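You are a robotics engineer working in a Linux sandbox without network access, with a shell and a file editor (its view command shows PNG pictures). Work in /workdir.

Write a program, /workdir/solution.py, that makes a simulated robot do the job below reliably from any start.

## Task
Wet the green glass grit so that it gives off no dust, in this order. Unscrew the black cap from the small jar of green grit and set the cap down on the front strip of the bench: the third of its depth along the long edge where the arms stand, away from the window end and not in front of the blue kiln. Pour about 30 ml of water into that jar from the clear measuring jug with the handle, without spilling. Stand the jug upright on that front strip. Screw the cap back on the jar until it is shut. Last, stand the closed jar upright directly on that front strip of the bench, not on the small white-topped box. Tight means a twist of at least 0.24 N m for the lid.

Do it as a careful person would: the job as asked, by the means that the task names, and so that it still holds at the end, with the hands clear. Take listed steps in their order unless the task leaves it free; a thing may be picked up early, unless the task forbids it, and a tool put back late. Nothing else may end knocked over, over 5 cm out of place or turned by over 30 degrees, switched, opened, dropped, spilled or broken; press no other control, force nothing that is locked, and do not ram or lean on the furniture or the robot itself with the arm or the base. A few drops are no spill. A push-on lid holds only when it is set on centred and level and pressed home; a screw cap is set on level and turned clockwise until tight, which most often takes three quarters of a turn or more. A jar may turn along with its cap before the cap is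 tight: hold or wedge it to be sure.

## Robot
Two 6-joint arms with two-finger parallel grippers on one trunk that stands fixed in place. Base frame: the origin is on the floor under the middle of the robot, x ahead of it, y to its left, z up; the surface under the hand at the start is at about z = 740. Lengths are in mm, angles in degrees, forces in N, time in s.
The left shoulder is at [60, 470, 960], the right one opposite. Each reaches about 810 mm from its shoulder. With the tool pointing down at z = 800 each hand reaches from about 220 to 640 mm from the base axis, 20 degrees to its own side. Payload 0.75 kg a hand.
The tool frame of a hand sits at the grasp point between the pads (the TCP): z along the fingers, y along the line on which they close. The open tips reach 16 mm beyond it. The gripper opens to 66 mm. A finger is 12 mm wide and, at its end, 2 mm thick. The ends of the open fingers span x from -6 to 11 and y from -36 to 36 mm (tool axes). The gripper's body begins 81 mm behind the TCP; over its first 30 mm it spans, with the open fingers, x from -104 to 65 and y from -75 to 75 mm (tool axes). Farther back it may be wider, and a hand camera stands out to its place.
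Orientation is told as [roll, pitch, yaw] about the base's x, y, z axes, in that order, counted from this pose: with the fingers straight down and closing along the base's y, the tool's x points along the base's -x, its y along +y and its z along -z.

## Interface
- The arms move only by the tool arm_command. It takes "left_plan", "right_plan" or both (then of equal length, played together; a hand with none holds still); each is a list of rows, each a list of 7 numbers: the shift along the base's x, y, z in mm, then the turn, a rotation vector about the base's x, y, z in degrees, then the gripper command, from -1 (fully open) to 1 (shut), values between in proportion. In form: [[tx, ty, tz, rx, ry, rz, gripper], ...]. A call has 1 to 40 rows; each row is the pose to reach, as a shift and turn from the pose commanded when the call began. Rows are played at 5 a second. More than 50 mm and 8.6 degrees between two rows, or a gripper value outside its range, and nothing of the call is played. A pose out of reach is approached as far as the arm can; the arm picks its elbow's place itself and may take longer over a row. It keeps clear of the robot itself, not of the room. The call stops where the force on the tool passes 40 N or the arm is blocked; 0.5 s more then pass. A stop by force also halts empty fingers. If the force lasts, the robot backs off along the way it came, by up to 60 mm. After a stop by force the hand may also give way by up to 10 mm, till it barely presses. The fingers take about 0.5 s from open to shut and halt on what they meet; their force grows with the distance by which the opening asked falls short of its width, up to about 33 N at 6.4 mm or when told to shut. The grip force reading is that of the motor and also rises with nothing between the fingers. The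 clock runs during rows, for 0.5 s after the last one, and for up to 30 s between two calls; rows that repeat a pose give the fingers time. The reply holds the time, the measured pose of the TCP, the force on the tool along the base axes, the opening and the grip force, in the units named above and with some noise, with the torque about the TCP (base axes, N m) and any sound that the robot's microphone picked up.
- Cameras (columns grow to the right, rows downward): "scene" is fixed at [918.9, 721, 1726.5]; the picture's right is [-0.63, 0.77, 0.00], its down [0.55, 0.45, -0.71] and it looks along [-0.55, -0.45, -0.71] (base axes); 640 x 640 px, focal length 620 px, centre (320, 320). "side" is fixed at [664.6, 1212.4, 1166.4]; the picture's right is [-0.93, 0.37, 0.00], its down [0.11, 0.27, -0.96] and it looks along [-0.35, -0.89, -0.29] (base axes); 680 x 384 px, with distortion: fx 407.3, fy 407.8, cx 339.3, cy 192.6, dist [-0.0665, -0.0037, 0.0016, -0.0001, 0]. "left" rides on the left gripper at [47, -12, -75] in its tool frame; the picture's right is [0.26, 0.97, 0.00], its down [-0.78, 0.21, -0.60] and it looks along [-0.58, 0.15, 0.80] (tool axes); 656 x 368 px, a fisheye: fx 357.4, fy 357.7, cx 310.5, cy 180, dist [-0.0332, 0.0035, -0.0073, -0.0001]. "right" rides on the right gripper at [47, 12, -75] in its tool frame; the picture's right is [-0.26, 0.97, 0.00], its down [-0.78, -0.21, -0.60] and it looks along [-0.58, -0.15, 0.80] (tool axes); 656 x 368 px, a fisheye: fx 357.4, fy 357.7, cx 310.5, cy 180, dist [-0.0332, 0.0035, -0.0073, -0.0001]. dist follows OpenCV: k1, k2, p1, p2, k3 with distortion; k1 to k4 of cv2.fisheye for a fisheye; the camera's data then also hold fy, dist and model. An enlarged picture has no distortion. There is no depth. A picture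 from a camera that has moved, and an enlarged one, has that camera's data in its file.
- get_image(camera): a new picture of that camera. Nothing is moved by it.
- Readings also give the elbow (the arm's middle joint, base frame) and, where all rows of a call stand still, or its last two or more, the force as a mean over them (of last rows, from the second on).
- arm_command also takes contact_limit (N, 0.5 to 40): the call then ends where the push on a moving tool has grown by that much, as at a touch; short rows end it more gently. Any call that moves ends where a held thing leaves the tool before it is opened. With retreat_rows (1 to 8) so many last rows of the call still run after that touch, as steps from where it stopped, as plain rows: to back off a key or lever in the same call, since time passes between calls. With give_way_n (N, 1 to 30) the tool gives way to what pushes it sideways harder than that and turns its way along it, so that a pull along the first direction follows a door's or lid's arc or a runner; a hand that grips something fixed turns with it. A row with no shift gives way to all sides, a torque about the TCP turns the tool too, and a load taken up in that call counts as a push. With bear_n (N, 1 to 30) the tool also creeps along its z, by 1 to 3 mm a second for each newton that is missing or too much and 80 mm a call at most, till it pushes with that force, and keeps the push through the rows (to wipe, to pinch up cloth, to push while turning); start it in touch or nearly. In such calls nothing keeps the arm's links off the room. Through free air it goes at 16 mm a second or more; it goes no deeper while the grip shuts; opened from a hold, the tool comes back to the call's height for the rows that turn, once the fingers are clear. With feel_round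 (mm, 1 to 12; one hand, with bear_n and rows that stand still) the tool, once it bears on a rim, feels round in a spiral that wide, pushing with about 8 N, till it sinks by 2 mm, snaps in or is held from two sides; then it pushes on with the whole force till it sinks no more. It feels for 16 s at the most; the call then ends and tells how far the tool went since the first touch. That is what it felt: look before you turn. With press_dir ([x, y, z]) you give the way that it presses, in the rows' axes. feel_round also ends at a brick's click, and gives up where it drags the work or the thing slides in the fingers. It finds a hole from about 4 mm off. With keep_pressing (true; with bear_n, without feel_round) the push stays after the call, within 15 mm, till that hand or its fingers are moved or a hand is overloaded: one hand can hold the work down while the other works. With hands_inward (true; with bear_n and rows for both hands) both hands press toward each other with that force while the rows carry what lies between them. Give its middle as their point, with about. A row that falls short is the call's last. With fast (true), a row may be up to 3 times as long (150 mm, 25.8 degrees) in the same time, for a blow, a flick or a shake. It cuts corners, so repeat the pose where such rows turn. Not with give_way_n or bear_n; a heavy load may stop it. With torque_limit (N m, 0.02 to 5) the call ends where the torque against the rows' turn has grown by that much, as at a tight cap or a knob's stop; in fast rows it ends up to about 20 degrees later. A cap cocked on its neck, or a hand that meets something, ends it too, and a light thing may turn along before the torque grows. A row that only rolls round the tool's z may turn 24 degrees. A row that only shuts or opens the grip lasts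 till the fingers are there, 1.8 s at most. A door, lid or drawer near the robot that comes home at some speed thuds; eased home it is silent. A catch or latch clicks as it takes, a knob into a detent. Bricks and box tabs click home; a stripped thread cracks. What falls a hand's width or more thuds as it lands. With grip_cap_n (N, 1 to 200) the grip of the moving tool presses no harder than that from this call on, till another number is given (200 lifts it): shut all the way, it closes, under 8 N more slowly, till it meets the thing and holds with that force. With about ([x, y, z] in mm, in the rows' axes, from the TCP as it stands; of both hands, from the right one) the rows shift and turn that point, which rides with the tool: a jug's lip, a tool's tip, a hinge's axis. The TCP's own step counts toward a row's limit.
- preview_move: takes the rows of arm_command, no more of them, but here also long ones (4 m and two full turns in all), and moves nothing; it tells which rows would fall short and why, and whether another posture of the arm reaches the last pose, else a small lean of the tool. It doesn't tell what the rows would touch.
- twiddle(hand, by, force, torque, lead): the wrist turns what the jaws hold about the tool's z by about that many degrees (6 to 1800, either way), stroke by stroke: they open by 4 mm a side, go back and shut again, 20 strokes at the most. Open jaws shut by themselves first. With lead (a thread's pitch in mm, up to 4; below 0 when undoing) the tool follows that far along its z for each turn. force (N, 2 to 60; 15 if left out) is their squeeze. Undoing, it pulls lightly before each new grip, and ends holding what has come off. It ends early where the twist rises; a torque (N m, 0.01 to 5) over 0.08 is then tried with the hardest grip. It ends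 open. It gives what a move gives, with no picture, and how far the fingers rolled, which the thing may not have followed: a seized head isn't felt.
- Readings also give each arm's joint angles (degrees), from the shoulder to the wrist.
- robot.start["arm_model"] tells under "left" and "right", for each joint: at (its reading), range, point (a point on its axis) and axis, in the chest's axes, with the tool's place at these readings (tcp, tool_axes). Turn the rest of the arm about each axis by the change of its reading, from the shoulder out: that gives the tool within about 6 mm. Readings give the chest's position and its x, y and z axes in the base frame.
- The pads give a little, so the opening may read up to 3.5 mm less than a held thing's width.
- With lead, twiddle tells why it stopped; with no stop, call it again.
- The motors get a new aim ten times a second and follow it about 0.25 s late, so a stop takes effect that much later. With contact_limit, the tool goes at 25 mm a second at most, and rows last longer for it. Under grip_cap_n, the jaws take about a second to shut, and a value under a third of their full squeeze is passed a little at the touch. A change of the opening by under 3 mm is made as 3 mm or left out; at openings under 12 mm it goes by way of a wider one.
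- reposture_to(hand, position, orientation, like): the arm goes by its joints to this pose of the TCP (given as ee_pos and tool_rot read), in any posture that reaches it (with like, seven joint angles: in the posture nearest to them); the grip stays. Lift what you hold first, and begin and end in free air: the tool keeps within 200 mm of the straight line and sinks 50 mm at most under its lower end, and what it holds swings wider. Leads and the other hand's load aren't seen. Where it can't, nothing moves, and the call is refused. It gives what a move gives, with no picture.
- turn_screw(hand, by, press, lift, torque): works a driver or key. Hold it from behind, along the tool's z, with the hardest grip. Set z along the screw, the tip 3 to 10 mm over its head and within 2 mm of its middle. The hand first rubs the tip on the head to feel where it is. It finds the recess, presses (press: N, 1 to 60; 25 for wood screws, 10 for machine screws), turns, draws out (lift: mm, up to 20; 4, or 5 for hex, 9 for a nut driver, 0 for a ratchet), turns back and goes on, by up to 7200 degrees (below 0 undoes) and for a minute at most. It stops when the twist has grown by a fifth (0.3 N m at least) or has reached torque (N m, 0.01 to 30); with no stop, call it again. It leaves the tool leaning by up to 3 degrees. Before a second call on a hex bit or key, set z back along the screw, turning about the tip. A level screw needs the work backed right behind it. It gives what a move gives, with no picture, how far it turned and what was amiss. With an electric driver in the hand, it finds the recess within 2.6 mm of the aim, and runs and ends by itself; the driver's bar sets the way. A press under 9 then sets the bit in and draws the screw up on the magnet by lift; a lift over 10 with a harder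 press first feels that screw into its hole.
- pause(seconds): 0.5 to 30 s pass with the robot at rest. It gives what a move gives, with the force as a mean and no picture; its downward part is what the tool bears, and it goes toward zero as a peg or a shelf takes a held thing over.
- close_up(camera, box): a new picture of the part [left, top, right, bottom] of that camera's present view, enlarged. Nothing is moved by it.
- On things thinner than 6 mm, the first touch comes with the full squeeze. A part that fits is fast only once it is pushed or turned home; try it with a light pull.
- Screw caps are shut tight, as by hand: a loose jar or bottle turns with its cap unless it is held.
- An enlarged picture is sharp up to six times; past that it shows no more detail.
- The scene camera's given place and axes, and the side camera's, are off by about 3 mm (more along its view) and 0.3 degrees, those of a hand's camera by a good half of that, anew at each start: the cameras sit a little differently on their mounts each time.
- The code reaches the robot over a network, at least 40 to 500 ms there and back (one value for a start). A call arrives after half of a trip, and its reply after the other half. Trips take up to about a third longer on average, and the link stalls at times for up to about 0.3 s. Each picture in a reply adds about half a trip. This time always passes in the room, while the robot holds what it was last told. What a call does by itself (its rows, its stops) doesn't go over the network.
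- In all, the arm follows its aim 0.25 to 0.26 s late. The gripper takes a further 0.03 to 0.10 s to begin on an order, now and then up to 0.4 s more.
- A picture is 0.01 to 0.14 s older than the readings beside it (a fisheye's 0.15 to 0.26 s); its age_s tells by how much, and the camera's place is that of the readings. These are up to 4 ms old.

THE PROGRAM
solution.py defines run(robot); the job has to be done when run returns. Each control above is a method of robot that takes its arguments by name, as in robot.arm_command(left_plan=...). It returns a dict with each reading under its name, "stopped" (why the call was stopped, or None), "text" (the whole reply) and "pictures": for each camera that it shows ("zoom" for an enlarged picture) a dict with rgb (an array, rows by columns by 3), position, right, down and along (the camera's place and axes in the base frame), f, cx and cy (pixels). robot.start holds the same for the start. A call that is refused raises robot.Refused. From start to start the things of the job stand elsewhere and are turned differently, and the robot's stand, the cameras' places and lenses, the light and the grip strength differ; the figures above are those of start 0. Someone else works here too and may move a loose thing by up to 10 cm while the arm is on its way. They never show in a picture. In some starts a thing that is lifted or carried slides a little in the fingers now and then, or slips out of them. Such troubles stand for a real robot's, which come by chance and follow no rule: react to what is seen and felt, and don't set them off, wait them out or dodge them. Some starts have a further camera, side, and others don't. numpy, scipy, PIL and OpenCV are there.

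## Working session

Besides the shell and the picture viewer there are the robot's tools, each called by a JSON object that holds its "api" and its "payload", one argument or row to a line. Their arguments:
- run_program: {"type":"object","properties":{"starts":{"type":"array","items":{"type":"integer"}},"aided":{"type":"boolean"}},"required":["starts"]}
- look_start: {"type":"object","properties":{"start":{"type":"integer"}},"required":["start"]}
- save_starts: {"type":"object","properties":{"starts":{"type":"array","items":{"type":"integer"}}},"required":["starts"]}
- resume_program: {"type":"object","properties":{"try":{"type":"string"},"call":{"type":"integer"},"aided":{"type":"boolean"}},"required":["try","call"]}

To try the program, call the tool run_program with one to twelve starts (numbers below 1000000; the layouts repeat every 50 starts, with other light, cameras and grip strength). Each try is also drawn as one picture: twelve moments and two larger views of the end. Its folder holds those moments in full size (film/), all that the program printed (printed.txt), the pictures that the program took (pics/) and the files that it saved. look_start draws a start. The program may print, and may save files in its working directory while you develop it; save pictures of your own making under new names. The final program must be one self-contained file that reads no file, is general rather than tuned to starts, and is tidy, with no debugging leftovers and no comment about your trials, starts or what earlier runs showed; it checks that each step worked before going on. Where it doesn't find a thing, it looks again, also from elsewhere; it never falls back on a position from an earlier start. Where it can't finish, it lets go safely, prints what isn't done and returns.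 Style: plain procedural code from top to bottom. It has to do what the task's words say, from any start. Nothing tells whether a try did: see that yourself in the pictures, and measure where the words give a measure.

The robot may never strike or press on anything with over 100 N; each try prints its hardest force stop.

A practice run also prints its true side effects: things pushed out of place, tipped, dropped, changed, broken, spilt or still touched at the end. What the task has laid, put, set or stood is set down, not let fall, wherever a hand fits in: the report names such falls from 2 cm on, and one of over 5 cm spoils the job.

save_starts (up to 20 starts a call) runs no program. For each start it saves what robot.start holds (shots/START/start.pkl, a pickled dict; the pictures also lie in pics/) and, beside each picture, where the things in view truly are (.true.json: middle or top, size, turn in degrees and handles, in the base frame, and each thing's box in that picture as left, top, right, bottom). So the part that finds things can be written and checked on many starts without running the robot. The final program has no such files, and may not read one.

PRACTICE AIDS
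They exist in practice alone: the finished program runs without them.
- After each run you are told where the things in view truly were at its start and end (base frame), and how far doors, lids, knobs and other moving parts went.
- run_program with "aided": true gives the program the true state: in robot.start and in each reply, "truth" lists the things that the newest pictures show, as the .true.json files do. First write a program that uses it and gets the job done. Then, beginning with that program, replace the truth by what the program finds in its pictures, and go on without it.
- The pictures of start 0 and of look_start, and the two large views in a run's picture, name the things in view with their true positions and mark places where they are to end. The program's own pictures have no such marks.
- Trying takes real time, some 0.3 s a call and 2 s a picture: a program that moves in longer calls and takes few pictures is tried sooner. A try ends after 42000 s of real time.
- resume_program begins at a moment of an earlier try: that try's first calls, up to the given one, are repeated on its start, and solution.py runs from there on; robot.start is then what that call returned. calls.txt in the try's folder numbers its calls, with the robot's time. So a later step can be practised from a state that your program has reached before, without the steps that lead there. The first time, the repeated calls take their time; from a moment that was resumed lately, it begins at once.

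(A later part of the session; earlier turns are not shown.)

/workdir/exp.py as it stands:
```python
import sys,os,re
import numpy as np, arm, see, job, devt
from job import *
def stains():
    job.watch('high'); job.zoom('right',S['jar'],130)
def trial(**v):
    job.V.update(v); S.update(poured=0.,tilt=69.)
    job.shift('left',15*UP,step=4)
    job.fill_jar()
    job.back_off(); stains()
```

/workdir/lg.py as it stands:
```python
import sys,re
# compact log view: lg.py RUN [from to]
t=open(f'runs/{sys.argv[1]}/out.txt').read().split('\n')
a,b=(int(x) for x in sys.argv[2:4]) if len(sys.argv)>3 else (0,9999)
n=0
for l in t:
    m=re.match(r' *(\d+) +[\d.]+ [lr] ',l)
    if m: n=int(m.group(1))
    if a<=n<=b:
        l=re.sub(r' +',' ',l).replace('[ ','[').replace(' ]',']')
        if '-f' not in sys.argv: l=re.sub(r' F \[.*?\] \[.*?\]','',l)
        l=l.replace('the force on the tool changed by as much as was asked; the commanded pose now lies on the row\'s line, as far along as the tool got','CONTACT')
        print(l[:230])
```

```bash
cd /workdir && python lg.py 027_start13 100 130 -f | grep -v "^ left" | cut -c1-150 | sed 's/the torque grew.*/TORQUE/'; echo; python lg.py 027_start13 196 227 -f | grep -v "^ left\|fingers<regrip" | cut -c1-150 | sed 's/the torque grew.*/TORQUE/'
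```

```text
100 169.7 r reposture<go [315.9 -109.4 961.4] q [52.5 20.1 80.8 2.4 80.9 -115.1] F [-11.0, -13.0, -4.1] [0.22, -0.23, -0.02] o 42.5
 true lid [325, -106, 948, -91, 0]
101 171.5 r move<seat_cap [316. -103. 922.4] q [53. 23.1 83.8 2.4 75.2 -115.3] F [1.9, 0.8, 6.1] [-0.22, 0.18, 0.04] o 42.5
 true lid [325, -100, 908, -90, 1]
102 173.8 r move<seat_cap [315.7 -106.4 906.7] q [52.7 23.2 86.9 2.6 71.4 -115.5] F [5.4, 8.7, 0.8] [-0.25, 0.16, -0.01] o 42.5
 true lid [325, -103, 893, -90, 0]
 gap [-3.4 -1.1 79.9] guess [-0.5 -0.1 80.2] [316.2 -104.5 807.6] 0.69 0.63
104 175.6 r move<seat_cap [318.5 -106. 903.7] q [52.6 23.6 86.8 2.2 71. -115.2] F [-2.8, -2.4, -2.1] [0.06, -0.03, -0.05] o 42.5
 true lid [328, -103, 890, -91, 0]
 gap [-0.7 -1. 76.6] guess [-0.4 -0.8 76.8] [316.2 -104.5 807.6] 0.69 0.69
CHECKPOINT over 105 real 514
106 177.2 r centre<seat_cap [319.6 -104.5 903.8] q [52.6 23.6 86.7 2.2 70.4 -115.2] F [3.0, 3.2, 1.5] [-0.2, 0.27, 0.01] o 42.5
 true lid [329, -101, 890, -91, 1]
107 178.5 r centre<seat_cap [318.6 -105.4 903.7] q [52.6 23.6 86.7 2.3 70.7 -115.3] F [-2.9, -2.6, -3.0] [0.18, -0.27, 0.0] o 42.5
108 179.7 r centre<seat_cap [318.7 -105.3 903.5] q [52.6 23.6 86.8 2.3 70.6 -115.3] F [5.1, 7.9, 1.7] [-0.24, 0.15, 0.07] o 42.5
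109 181.8 r seat_cap<shut_jar [318.2 -106. 894.6] q [52.6 24.7 86.9 2.2 70.3 -115.2] F [-0.6, -0.1, -1.7] [0.23, -0.31, 0.0] o 42.5
 true jar [328, -103, 844, -87, 0] lid [328, -103, 880, -91, 0]
 gap [-0. -0.1 67.8] guess [-1. -1.2 67.5] [315.7 -105.1 807.6] 0.66 0.69
111 187.8 r roll<screw_down [317.3 -103.7 893.4] q [52.7 24.7 87.1 2.2 70.1 -25.4] F [0.4, 0.7, 0.6] [0.09, -0.22, 0.05] o 42.5
 true lid [328, -102, 880, 180, 1]
 gap [0.1 -0.3 66.5] guess [0. 0. 66.] [316.3 -104.9 807.6] 0.65 0.66
 gap [0.1 -0.2 66.6] guess [0. 0. 67.] [316.3 -104.9 807.6] 0.64 0.66
114 189.9 r fingers<regrip [317. -103.8 893.4] q [52.7 24.7 87.1 2.3 70.2 -25.4] F [-2.7, -3.5, -1.5] [0.14, -0.27, -0.01] o 51.5
115 193.3 r roll<regrip [317.8 -106.5 893.5] q [52.7 24.7 87.1 2.2 70.3 -114.9] F [-0.3, -1.8, -0.8] [0.15, -0.05, -0.1] o 51.5
116 195.1 r fingers<grip [317.6 -106.1 893.4] q [52.7 24.7 87.1 2.3 70.2 -114.9] F [-1.7, -1.4, 0.1] [0.22, -0.29, -0.01] o 42.7
117 200.8 r roll<screw_down [316.1 -103.3 892.4] q [52.7 24.7 87.2 2.4 70.1 -25.4] F [5.1, 7.0, 1.7] [-0.15, 0.5, 0.06] o 42.7
 true lid [327, -103, 878, 90, 1]
 gap [0.1 -0.4 65.6] guess [0. 0. 66.] [314.7 -105. 807.] 0.58 0.59
119 202.6 r fingers<regrip [316.9 -103.7 892.6] q [52.7 24.7 87.3 2.2 69.9 -25.1] F [1.2, 2.5, 0.9] [0.14, -0.23, -0.04] o 50.6
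120 206.0 r roll<regrip [318.1 -106.4 892.4] q [52.7 24.7 87.3 2.1 69.9 -114.1] F [-1.4, -3.2, -0.5] [0.08, 0.05, -0.05] o 50.6
121 207.8 r fingers<grip [318.1 -106.1 892.6] q [52.7 24.7 87.2 2.2 70. -114.4] F [-3.6, -4.6, 0.5] [0.17, -0.29, -0.01] o 42.5
122 214.1 r roll<screw_down [316.1 -103.4 891.8] q [52.7 24.8 87.3 2.3 69.9 -31.6] F [5.4, 6.0, 3.3] [-0.36, 0.3, -0.13] o 42.5
 >> ['stopped in row 23 (right hand): TORQUE
 true jar [327, -102, 843, -89, 1] lid [327, -101, 877, 8, 1]
 gap [-0.7 1.2 63.] guess [0. 0. 66.] [315.5 -105.2 804.6] 0.49 0.55
124 215.8 r fingers<regrip [315.7 -103.7 891.8] q [52.7 24.8 87.3 2.4 70. -32.] F [-0.5, -2.1, -0.8] [0.17, -0.26, 0.02] o 51.5
125 219.1 r roll<regrip [315.7 -106. 895.1] q [52.3 24.8 86.6 3.6 71.3 -115.8] F [-10.2, -11.4, -1.0] [0.16, -0.24, -0.04] o 51.5
126 220.9 r fingers<grip [315.9 -105.6 895.5] q [52.4 24.9 86.4 3.6 71.5 -115.8] F [-10.1, -11.9, -0.2] [0.33, -0.16, -0.05] o 42.2
 true lid [327, -103, 877, 7, 1]
127 223.4 r roll<screw_down [319. -102.6 898.] q [52.3 24.8 86. 3.4 70.9 -95.6] F [4.4, 6.4, 3.8] [-0.1, 0.23, -0.07] o 0.0
 >> ['stopped in row 6 (right hand): the held thing left the tool; the commanded pose is now the measured one']
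 true jar [321, -104, 844, -90, 7] lid [322, -107, 878, 6, 7]
TROUBLE shut_jar the jar slipped out of the right hand
128 225.0 r fingers<withdraw [319.2 -103.8 897.3] q [52.3 24.8 86.2 3.2 70.9 -95.6] F [1.1, 2.3, 2.4] [-0.31, 0.08, 0.04] o 66.0
 true jar [325, -101, 844, -90, 4] lid [326, -103, 877, 7, 4]
129 227.3 r move<withdraw [320.8 -104. 964.] q [52.1 22.2 77.1 3.1 83.6 -95.7] F [4.7, 5.5, -1.6] [-0.04, 0.04, -0.07] o 66.0
130 228.5 l fingers<withdraw [312.4 -103.7 844.5] q [69.9 43.5 95.1 25.7 -30.4 160.8] F [1.6, 0.6, 0.0] [0.0, -0.07, -0.09] o 65.8
 true jar [323, -99, 842, -90, 0] lid [323, -99, 876, 7, 0]

196 345.1 r move<seat_cap [315.5 -104.1 900.5] q [53. 23.8 87.1 2.4 70.4 -115.] F [-6.7, -10.0, -2.2] [0.25, -0.12, -0.03] o 42.9
 true lid [325, -101, 889, 7, 0]
 gap [-0.3 -2.2 77.7] guess [-0.5 -2. 78.] [313.5 -101.7 805.8] 0.68 0.66
CHECKPOINT over 197 real 822
198 346.7 r centre<seat_cap [314.9 -102.6 900.9] q [53.2 23.8 87.1 2.4 70.1 -114.9] F [-2.4, -3.3, -0.5] [-0.26, 0.2, 0.02] o 42.9
 true lid [324, -99, 889, 7, 0]
199 347.9 r centre<seat_cap [316.6 -100.6 901.] q [53.2 23.8 87.1 2.4 69.4 -114.9] F [0.4, 0.3, 0.7] [-0.18, 0.22, 0.0] o 42.9
 true lid [326, -97, 889, 7, 1]
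200 349.1 r centre<seat_cap [316.3 -100.8 900.7] q [53.2 23.8 87.2 2.4 69.4 -114.9] F [5.1, 5.9, 0.4] [-0.08, -0.03, 0.04] o 42.9
201 350.4 r centre<seat_cap [315. -102.7 900.4] q [53.2 23.8 87.2 2.3 70. -114.9] F [-1.7, -3.1, -0.9] [0.3, -0.1, -0.02] o 42.9
 true lid [324, -99, 889, 7, 0]
202 351.6 r centre<seat_cap [314.8 -102.5 900.4] q [53.2 23.8 87.2 2.4 70. -114.8] F [-5.5, -7.2, -2.6] [0.17, -0.27, -0.01] o 42.9
203 352.8 r centre<seat_cap [314.9 -102.4 900.6] q [53.2 23.8 87.1 2.4 70.1 -114.8] F [-6.8, -7.2, -2.5] [-0.07, 0.04, 0.0] o 42.9
204 354.8 r seat_cap<shut_jar [314.5 -101.3 891.3] q [53.2 25. 87.1 2.7 69.7 -115.] F [-2.6, -2.6, 0.5] [0.13, 0.14, -0.03] o 42.9
 true lid [324, -98, 879, 7, 1]
 gap [-0.1 -0.5 67.3] guess [-1.6 0.6 68.5] [312. -100.7 806.6] 0.67 0.62
206 361.4 r roll<screw_down [313.6 -99.5 890.2] q [53.3 25. 87.2 2.4 69.5 -24.9] F [-5.2, -6.6, -2.4] [0.48, -0.43, -0.01] o 42.9
 true lid [325, -98, 878, -83, 1]
 gap [0.8 0.4 66.9] guess [0. 0. 66.] [312.7 -102. 805.1] 0.61 0.64
 gap [0.5 -0.7 66.] guess [0. 0. 67.] [312.7 -100.7 806.8] 0.63 0.67
210 366.9 r roll<regrip [314.9 -102.2 889.9] q [53.2 25.1 87.2 2.4 69.5 -114.9] F [-4.2, -3.0, 0.1] [0.12, -0.22, 0.01] o 50.8
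211 368.7 r fingers<grip [314.8 -102.1 889.9] q [53.2 25.1 87.2 2.5 69.5 -115.] F [2.4, 4.5, 2.7] [-0.22, 0.11, 0.0] o 42.7
212 374.5 r roll<screw_down [313.5 -99.7 889.1] q [53.2 25.1 87.3 2.5 69.4 -25.] F [-3.4, -4.6, 0.2] [0.37, -0.05, 0.02] o 42.7
 true lid [324, -98, 877, -173, 0]
 gap [-0.1 1.2 67.7] guess [0. 0. 66.] [312.8 -102.1 804.8] 0.57 0.56
215 379.8 r roll<regrip [315.1 -102.1 888.3] q [53.2 25.2 87.4 2.4 69.2 -114.6] F [5.0, 6.9, 1.7] [-0.27, 0.24, -0.01] o 50.6
216 381.6 r fingers<grip [314.9 -101.8 888.4] q [53.2 25.2 87.4 2.4 69.2 -114.7] F [-0.7, 0.0, -0.3] [0.41, -0.11, -0.03] o 42.9
217 387.5 r roll<screw_down [313.2 -99.6 887.4] q [53.2 25.2 87.6 2.6 68.9 -33.6] F [4.7, 6.3, 4.4] [-0.36, 0.27, -0.21] o 42.9
 >> ['stopped in row 22 (right hand): TORQUE
 true lid [324, -98, 876, 106, 0]
 gap [-0.8 2.2 63.4] guess [0. 0. 66.] [313.3 -102.9 802.7] 0.55 0.57
220 392.6 r roll<regrip [313.1 -101.9 891.3] q [52.9 25.2 86.7 3.7 70.5 -116.] F [-10.8, -11.6, -0.8] [0.25, -0.12, -0.08] o 50.8
221 394.4 r fingers<grip [313.5 -101.2 891.3] q [52.8 25.3 86.6 3.8 70.5 -116.1] F [-0.8, -0.1, 6.9] [-0.37, 0.32, -0.01] o 42.9
222 395.6 r roll<screw_down [313. -100.3 891.4] q [52.9 25.3 86.6 3.9 70.3 -111.5] F [2.0, 5.5, 2.5] [-0.43, 0.24, -0.32] o 42.9
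 >> ['stopped in row 3 (right hand): TORQUE
 true jar [324, -97, 843, -90, 1] lid [324, -97, 876, 101, 1]
 gap [-1.7 2.1 63.5] guess [0. 0. 66.] [314.3 -102.1 802.6] 0.51 0.57
225 398.6 r roll<regrip [313.4 -100.6 891.5] q [52.8 25.3 86.6 3.9 70.4 -117.4] F [-0.2, -0.3, 0.0] [0.11, 0.0, -0.07] o 50.8
226 400.5 r fingers<grip [313.3 -100.5 891.6] q [52.8 25.3 86.5 4. 70.5 -117.5] F [-4.0, -3.3, -1.0] [0.18, -0.27, -0.02] o 42.7
CHECKPOINT tight 226 real 940
 gap [-2.2 2.5 64.4] guess [0. 0. 64.5] [315.1 -103.5 800.2] 0.51 0.56
```

```bash
cd /workdir; ls; wc -l arm.py see.py job.py devt.py exp.py; cat arm.py
```

```text
__pycache__
ana1.py
ana2.py
ana3.py
arm.py
cal.pkl
core.py
devt.py
dv.py
exp.py
flow.pkl
job.py
job0.py
job_026.py
job_027.py
lg.py
lib.py
old_fitting.py
pics
runs
see.py
see_026.py
sheet.py
shots
solution.py
start0
t1.py
t10.py
t11.py
t12.py
t13.py
t14.py
t15.py
t16.py
t17.py
t18.py
t19.py
t2.py
t20.py
t21.py
t22.py
t23.py
t24.py
t25.py
t26.py
t27.py
t28.py
t29.py
t3.py
t30.py
t31.py
t32.py
t33.py
t34.py
t35.py
t36.py
t37.py
t4.py
t5.py
t6.py
t7.py
t8.py
t9.py
view
vis.py
  333 arm.py
  293 see.py
  653 job.py
   76 devt.py
   10 exp.py
 1365 total
import time

import cv2
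import numpy as np
from scipy.optimize import least_squares
from scipy.spatial.transform import Rotation

UP = np.array([0., 0., 1.])
DOWNWARD = np.diag([-1., 1., -1.])
LEVEL = np.eye(3)
JOINTS = [0, 1, 3, 4, 5, 6]
SLACK = np.array([.08, .9, .2, .1, .06, .12])
SHOULDER = {'left': np.array([60., 470., 0.]), 'right': np.array([60., -470., 0.])}
BENCH = 740.
BOX_TOP = BENCH + 66
CAP_SEAT = 64.5
S = {}


class Stuck(Exception):
    """The job cannot go on."""


class Missed(Stuck):
    """A step did not work and is worth another try."""


def turn(vector):
    return cv2.Rodrigues(np.radians(np.array(vector, float)))[0]


def rotvec(matrix):
    return Rotation.from_matrix(matrix).as_rotvec(degrees=True)


def norm(v):
    return float(np.linalg.norm(v))


def wrap(degrees):
    return (degrees + 180) % 360 - 180


def heading(degrees):
    a = np.radians(degrees)
    return np.stack([np.cos(a), np.sin(a), 0 * a], -1)


def bearing(v):
    return float(np.degrees(np.arctan2(v[1], v[0])))


def course_to(hand, point):
    return bearing(point - SHOULDER[hand])


def at_height(point, z):
    return np.array([point[0], point[1], z], float)


def aim(course, dip, roll=0.):
    """Tool axes whose fingers point along a compass course, dipped below level and rolled."""
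    return turn([0, 0, course]) @ turn([0, dip - 90, 0]) @ DOWNWARD @ turn([0, 0, roll])


def forward(hand, q, errors=None):
    """Tool pose at joint angles q; errors are six joint offsets, a tool shift and a base shift."""
    model = S['model'][hand]
    angles = q - model['at'] + (0 if errors is None else errors[:6])
    R, t = np.eye(3), np.zeros(3)
    for axis, angle, point in zip(model['axis'], angles, model['point']):
        step = turn(axis * angle)
        t, R = t + R @ (point - step @ point), R @ step
    P, R = R @ model['tcp'] + t, R @ model['tool']
    return (P, R) if errors is None else (P + R @ errors[6:9] + errors[9:], R)


def joints(hand):
    return np.array(S['now'][hand + '_joint angles'])[JOINTS]


def opening(hand):
    return S['now'][hand + '_opening']


def read_pose(hand):
    now = S['now']
    return (np.array(now[hand + '_ee_pos']),
            Rotation.from_euler('xyz', now[hand + '_tool_rot'], degrees=True).as_matrix() @ DOWNWARD)


def pose(hand):
    """The read tool pose with the calibration applied."""
    q = joints(hand)
    (P, R), (P0, R0), (P1, R1) = read_pose(hand), forward(hand, q), forward(hand, q, S['errors'][hand])
    return P + P1 - P0, R1 @ R0.T @ R


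def inverse(hand, P, R, seed=None):
    """Joint angles nearest to the seed that give this pose, and how far they miss it."""
    low, high = S['model'][hand]['range'].T + np.outer([1, -1], [5, 1.5, 5, 5, 3, 5])
    seed = np.clip(joints(hand) if seed is None else seed, low + .1, high - .1)

    def miss(q):
        p, r = forward(hand, q, S['errors'][hand])
        return np.r_[p - P, 4 * rotvec(r @ R.T)]
    fit = least_squares(miss, seed, bounds=(low, high), xtol=1e-5, max_nfev=40)
    return fit.x, norm(fit.fun)


def call(control, **arguments):
    reply = getattr(S['robot'], control)(**arguments)
    if 'left_ee_pos' in reply:
        S['now'] = reply
    S['moved'] |= {hand for hand in SHOULDER if hand + '_plan' in arguments or arguments.get('hand') == hand}
    return reply


def check_hold(hand):
    what, width = S['holds'][hand]
    if what and opening(hand) < width / 3:
        S['holds'][hand] = None, 0.
        raise Missed('the %s slipped out of the %s hand' % (what, hand))


def follow(hand, path, relax=True, **options):
    """Moves through the joint angles of the path, taking up each joint's friction as it reverses."""
    q, slack = joints(hand), S['slack'][hand]
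    sag = S['aim'][hand] - q - slack
    stations = [(S['aim'][hand], slack)]
    for before, after in zip([q] + list(path), path):
        slack = np.clip(slack + 8 * (after - before), -SLACK, SLACK)
        last, goal = stations[-1][0], after + sag + slack
        (P0, R0), (P1, R1) = forward(hand, last), forward(hand, goal)
        n = int(max(norm(P1 - P0) / 46, norm(rotvec(R1 @ R0.T)) / 8.2)) + 1
        stations += [(last + (goal - last) * k / n, slack) for k in range(1, n + 1)]
    stations = stations[1:] + [stations[-1], (path[-1] + sag, 0 * slack)] * relax
    while stations:
        (P0, R0), rows, played = forward(hand, S['aim'][hand]), [], [S['aim'][hand]]
        while stations and len(rows) < 40 and (not rows or norm(rows[-1][3:6]) < 165):
            S['aim'][hand], S['slack'][hand] = stations.pop(0)
            P, R = forward(hand, S['aim'][hand])
            rows.append([*map(float, P - P0), *map(float, rotvec(R @ R0.T)), S['grip'][hand]])
            played.append(S['aim'][hand])
        reply = call('arm_command', **{hand + '_plan': rows}, **options)
        if 'measured one' in reply['text']:
            S['aim'][hand], S['slack'][hand] = joints(hand), np.zeros(6)
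        elif reply['stopped']:
            way = np.concatenate([np.linspace(a, b, 9) for a, b in zip(played, played[1:])])
            P, R = read_pose(hand)
            S['aim'][hand] = min(way, key=lambda q: norm(forward(hand, q)[0] - P) + norm(rotvec(forward(hand, q)[1] @ R.T)))
            S['slack'][hand] = np.zeros(6)
        elif 'out of reach' in reply['text']:
            S['aim'][hand] = joints(hand) + sag + S['slack'][hand]
        check_hold(hand)
        if reply['stopped']:
            break
    return reply['stopped']


def eased(n):
    """Fractions of a move that starts and ends gently and takes n rows at full speed."""
    speed = np.ones(n) if n < 3 else np.r_[.3, .7, np.ones(n - 2), .7, .3]
    return np.cumsum(speed) / speed.sum()


def through(hand, poses):
    """Joint path through the poses, or None where the arm cannot take them."""
    path = [joints(hand)]
    for P, R in poses:
        q, miss = inverse(hand, P, R, path[-1])
        if miss > 6:
            return None
        path.append(q)
    return path[1:]


def move(hand, P, R, step=30., swing=6., within=None, **options):
    """Moves the tool along a straight line; with within, corrects until it is that near."""
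    for _ in range(4):
        P0, R0 = forward(hand, joints(hand), S['errors'][hand])
        P1 = P + P0 - pose(hand)[0]
        twist = rotvec(R @ R0.T)
        n = int(max(norm(P1 - P0) / step, norm(twist) / swing)) + 1
        path = through(hand, [(P0 + (P1 - P0) * s, turn(twist * s) @ R0) for s in eased(n)])
        if path is None:
            raise Stuck('the %s arm cannot reach %s' % (hand, np.round(P)))
        stopped = follow(hand, path, **options)
        if stopped or within is None or norm((pose(hand)[0] - P) * [1, 1, .5]) < within:
            break
    return stopped


def shift(hand, by, **options):
    P, R = pose(hand)
    return move(hand, P + by, R, **options)


def travel(hand, q, step=40., swing=7.5):
    """Moves all joints evenly to q."""
    q0 = joints(hand)
    poses = [forward(hand, q0 + (q - q0) * s) for s in np.linspace(0, 1, 11)]
    pace = max(max(norm(a[0] - b[0]) / step, norm(rotvec(a[1] @ b[1].T)) / swing) for a, b in zip(poses, poses[1:]))
    return follow(hand, [q0 + (q - q0) * s for s in eased(int(10 * pace) + 1)])


def reposture(hand, q):
    """Goes to q by the joints, also where the wrist has to bend the other way."""
    P, R = forward(hand, q)
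    orientation = Rotation.from_matrix(R @ DOWNWARD).as_euler('xyz', degrees=True)
    try:
        reply = call('reposture_to', hand=hand, position=P.tolist(), orientation=orientation.tolist(),
                     like=np.insert(q, 2, 0).tolist())
    except S['robot'].Refused as refusal:
        print('   REFUSED', refusal, q - joints(hand))  # dev
        return travel(hand, q)
    S['aim'][hand] = joints(hand) if reply['stopped'] else q
    S['slack'][hand] = np.clip(S['aim'][hand] - joints(hand), -SLACK, SLACK)
    check_hold(hand)
    return reply['stopped']


def roll(hand, angle, rise=0., step=8., **options):
    """Turns the last joint alone (clockwise from above is positive), rising as a thread would."""
    q, (P, R) = joints(hand), forward(hand, joints(hand), S['errors'][hand])
    change = inverse(hand, P + rise * UP, R)[0] - q + np.eye(6)[5] * angle
    n = int(abs(angle) / step) + 1
    return follow(hand, [q + change * k / n for k in range(1, n + 1)], **options)


def fingers(hand, width, rows=3):
    S['grip'][hand] = float(np.clip(1 - width / 33, -1, 1))
    call('arm_command', **{hand + '_plan': [[0, 0, 0, 0, 0, 0, S['grip'][hand]]] * rows})
    return opening(hand)


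def begin(robot):
    start = robot.start
    S.clear()
    S.update(robot=robot, now=start, view=dict(start['pictures']), model={}, mount={}, errors={}, sights={},
             grip={}, aim={}, slack={}, gape={}, holds={}, moved=set(), shut=True)
    chest = np.array(start['chest position'])
    for hand, model in start['arm_model'].items():
        axis = np.array(model['axis'])[JOINTS]
        S['model'][hand] = dict(axis=axis / np.linalg.norm(axis, axis=1)[:, None], at=np.array(model['at'])[JOINTS],
                                point=np.array(model['point'])[JOINTS] + chest, tcp=model['tcp'] + chest,
                                range=np.array(model['range'])[JOINTS],
                                tool=Rotation.from_matrix(np.array(model['tool_axes']).T).as_matrix())
        picture, (P, R) = start['pictures'][hand], read_pose(hand)
        S['mount'][hand] = (R.T @ (picture['position'] - P), camera_axes(picture) @ R)
        S['errors'][hand], S['sights'][hand], S['grip'][hand] = np.zeros(12), [], -1.
        S['aim'][hand], S['slack'][hand] = inverse(hand, P, DOWNWARD)[0], np.zeros(6)
        S['gape'][hand], S['holds'][hand] = 66, (None, 0.)


def camera_axes(picture):
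    return np.array([picture['right'], picture['down'], picture['along']])


def project(picture, points):
    d = (points - picture['position']) @ camera_axes(picture).T
    x, y, z = d[..., 0], d[..., 1], d[..., 2]
    if picture.get('model') == 'fisheye':
        r, k = np.hypot(x, y) + 1e-9, picture['dist']
        t = np.minimum(np.arctan2(r, z), 1.4)
        scale = t * (1 + k[0] * t ** 2 + k[1] * t ** 4 + k[2] * t ** 6 + k[3] * t ** 8) / r
    else:
        scale = 1 / np.maximum(z, 1.)
    return np.stack([picture['cx'] + picture['f'] * x * scale,
                     picture['cy'] + picture.get('fy', picture['f']) * y * scale], -1)


def sample(image, uv):
    flat = uv.reshape(-1, 2).astype(np.float32) - .5
    grid = np.resize(flat, (len(flat) // 1024 + 1, 1024, 2))
    values = cv2.remap(image, grid, None, cv2.INTER_LINEAR, borderMode=cv2.BORDER_REPLICATE)
    return values.reshape((-1,) + image.shape[2:])[:len(flat)].reshape(uv.shape[:-1] + image.shape[2:])


def inside(picture, uv, margin=3):
    return ((uv > margin) & (uv < np.array(picture['rgb'].shape[1::-1]) - margin)).all(-1)


def shifted(picture, by, R, about):
    return dict(picture, position=about + by + R @ (picture['position'] - about),
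                **{axis: R @ picture[axis] for axis in ('right', 'down', 'along')})


def corrected(camera, picture):
    if camera not in S['model']:
        return picture
    (P0, R0), (P1, R1) = read_pose(camera), pose(camera)
    return shifted(picture, P1 - P0, R1 @ R0.T, P0)


def settle(camera):
    """A picture is older than its readings, so a hand that has just moved has to stand for a moment."""
    if camera in S['moved']:
        time.sleep(.4)
        S['moved'].clear()


def look(camera):
    settle(camera)
    S['view'][camera] = corrected(camera, call('get_image', camera=camera)['pictures'][camera])
    return S['view'][camera]


def zoom(camera, point, radius):
    """An enlarged picture of what lies within the radius of the point."""
    settle(camera)
    view = S['view'][camera]
    if camera in S['model']:
        (P, R), (place, axes) = pose(camera), S['mount'][camera]
        view = dict(view, position=P + R @ place, **dict(zip(('right', 'down', 'along'), axes @ R.T)))
    size = np.array(view['rgb'].shape[1::-1])
    half = radius * view['f'] / norm(point - view['position'])
    middle = np.clip(project(view, point), 10, size - 10)
    box = np.r_[np.maximum(middle - half, 0), np.minimum(middle + half, size)]
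    return corrected(camera, call('close_up', camera=camera, box=box.tolist())['pictures']['zoom'])


def centre(hand, point, goal, within=.5):
    """Brings a point of the tool frame over the goal, by the waist and the wrist's pitch alone."""
    for _ in range(6):
        q, (P, R) = joints(hand), pose(hand)
        miss = (goal - P - R @ point)[:2]
        if norm(miss) < within:
            break
        steps = np.eye(6)[[0, 4]]
        places = [p + r @ point for p, r in (forward(hand, q + step) for step in (0, *steps))]
        follow(hand, [q + np.linalg.solve((places[1:] - places[0])[:, :2].T, miss) @ steps])
    return norm(miss)
```

```bash
cd /workdir; cat devt.py; cat solution.py; cat exp.py
```

```text
"""dev only: logging wrappers"""
import sys, time, pickle, traceback, numpy as np
import arm
from arm import S
LOG=[]; T0=time.time()
def store(e):
    with open('log.stream','ab') as f: pickle.dump(e,f)
def install(*mods):
    raw_call, raw_look, raw_zoom = arm.call, arm.look, arm.zoom
    def call(control, **a):
        r=raw_call(control, **a); S['calls']=S.get('calls',0)+1
        if 'truth' in r:
            jars=[t for t in r['truth'] if t['name']=='lid']
            T={t['name']:t for t in r['truth'] if t['name']!='lid'}
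            for t in jars:
                if t['centre'][0]<S.get('jarx',600)+200: T['lid']=t
            S['truth']=T
        if control not in ('get_image','close_up'):
            h='left' if 'left_plan' in a or a.get('hand')=='left' else 'right'
            f=sys._getframe(1); names=[]
            while f and len(names)<3:
                if f.f_code.co_name not in ('follow','call'): names.append(f.f_code.co_name)
                f=f.f_back
            p,R=arm.pose(h)
            print('%3d %5.1f %s %-22s'%(S['calls'],r['t'],h[0],'<'.join(names[:2])),np.round(p,1),'q',arm.joints(h),'F',r[h+'_wrist_force'],r[h+'_wrist_torque'],'o',r[h+'_opening'])
            if h=='right' and S['holds']['left'][0]=='jar': print('          left',np.round(arm.pose('left')[0],1),r['left_wrist_force'],r['left_opening'])
            extra=[l for l in r['text'].split('\n') if not l.startswith(('left_','right_','chest','t:')) and 'joints allow' not in l and 'stops so far' not in l]
            if extra: print('   >>',extra)
            watch()
        return r
    def keep(cam,p):
        store(dict(tag=sys._getframe(2).f_code.co_name,camera=cam,call=S['calls'],picture=p,truth=S.get('truth'),errors=dict(S['errors']),box=S.get('box'),
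            now={k:v for k,v in S['now'].items() if k not in('pictures','truth')},poses={h:arm.pose(h) for h in('left','right')})); watch()
    def look(c): p=raw_look(c); keep(c,p); return p
    def zoom(c,*a): p=raw_zoom(c,*a); keep(c+'_zoom',p); return p
    for m in (arm,)+mods: m.call,m.look,m.zoom=call,look,zoom
LAST={}
def watch():
    o=''
    for n in ('green frit jar','lid','measuring jug','dark lens box'):
        t=S.get('truth',{}).get(n)
        if not t: continue
        v=[*t['centre'],t['yaw'],t['tilt']]
        if n not in LAST or np.abs(np.array(v)-LAST[n]).max()>1.5:
            LAST[n]=v; o+='  %s %s'%(n.split()[-1],[int(x) for x in v])
    if o: print('         true'+o)
def dev(body):
    np.set_printoptions(precision=1,suppress=True,linewidth=250)
    out,sys.stdout=sys.stdout,open('out.txt','w',buffering=1)
    st=S['robot'].start
    if 'truth' in st and 'truth' not in S:
        S['truth']={t['name']:t for t in st['truth'] if t['name']!='lid'}; S['jarx']=S['truth']['green frit jar']['centre'][0]
    try: body()
    except Exception:
        traceback.print_exc(file=sys.stdout); traceback.print_exc(file=out,limit=-2)
    sys.stdout.flush(); sys.stdout=out
    pickle.dump({k:v for k,v in S.items() if k!='robot'},open('state.pkl','wb'))
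def checkpoint(name):
    print('CHECKPOINT',name,S['calls'],'real',round(time.time()-T0)); sys.stdout.flush()
    pickle.dump({k:v for k,v in S.items() if k!='robot'},open('cp_%s.pkl'%name,'wb'))
def restore(robot,run,name):
    S.update(pickle.load(open('/workdir/runs/%s/cp_%s.pkl'%(run,name),'rb')),robot=robot)
    if 'left_ee_pos' in robot.start: S['now']=robot.start
def offline(run,name=None):
    np.set_printoptions(precision=1,suppress=True,linewidth=250)
    S.update(pickle.load(open('/workdir/runs/%s/%s.pkl'%(run,'cp_'+name if name else 'state'),'rb')))
    return load(run)
def load(run):
    import os
    d='/workdir/runs/%s/'%run
    if os.path.exists(d+'log.pkl'): return pickle.load(open(d+'log.pkl','rb'))
    L=[]
    with open(d+'log.stream','rb') as f:
        while True:
            try: L.append(pickle.load(f))
            except Exception: return L
import sys,os,re; sys.path.insert(0,'/workdir')
import numpy as np, arm, see, job, devt, exp
from arm import S, UP
def run(robot):
    print(os.getcwd())
    devt.restore(robot,'027_start6','brought'); devt.install(see,job)
    devt.dev(lambda: exp.trial())
import sys,os,re
import numpy as np, arm, see, job, devt
from job import *
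def stains():
    job.watch('high'); job.zoom('right',S['jar'],130)
def trial(**v):
    job.V.update(v); S.update(poured=0.,tilt=69.)
    job.shift('left',15*UP,step=4)
    job.fill_jar()
    job.back_off(); stains()
```

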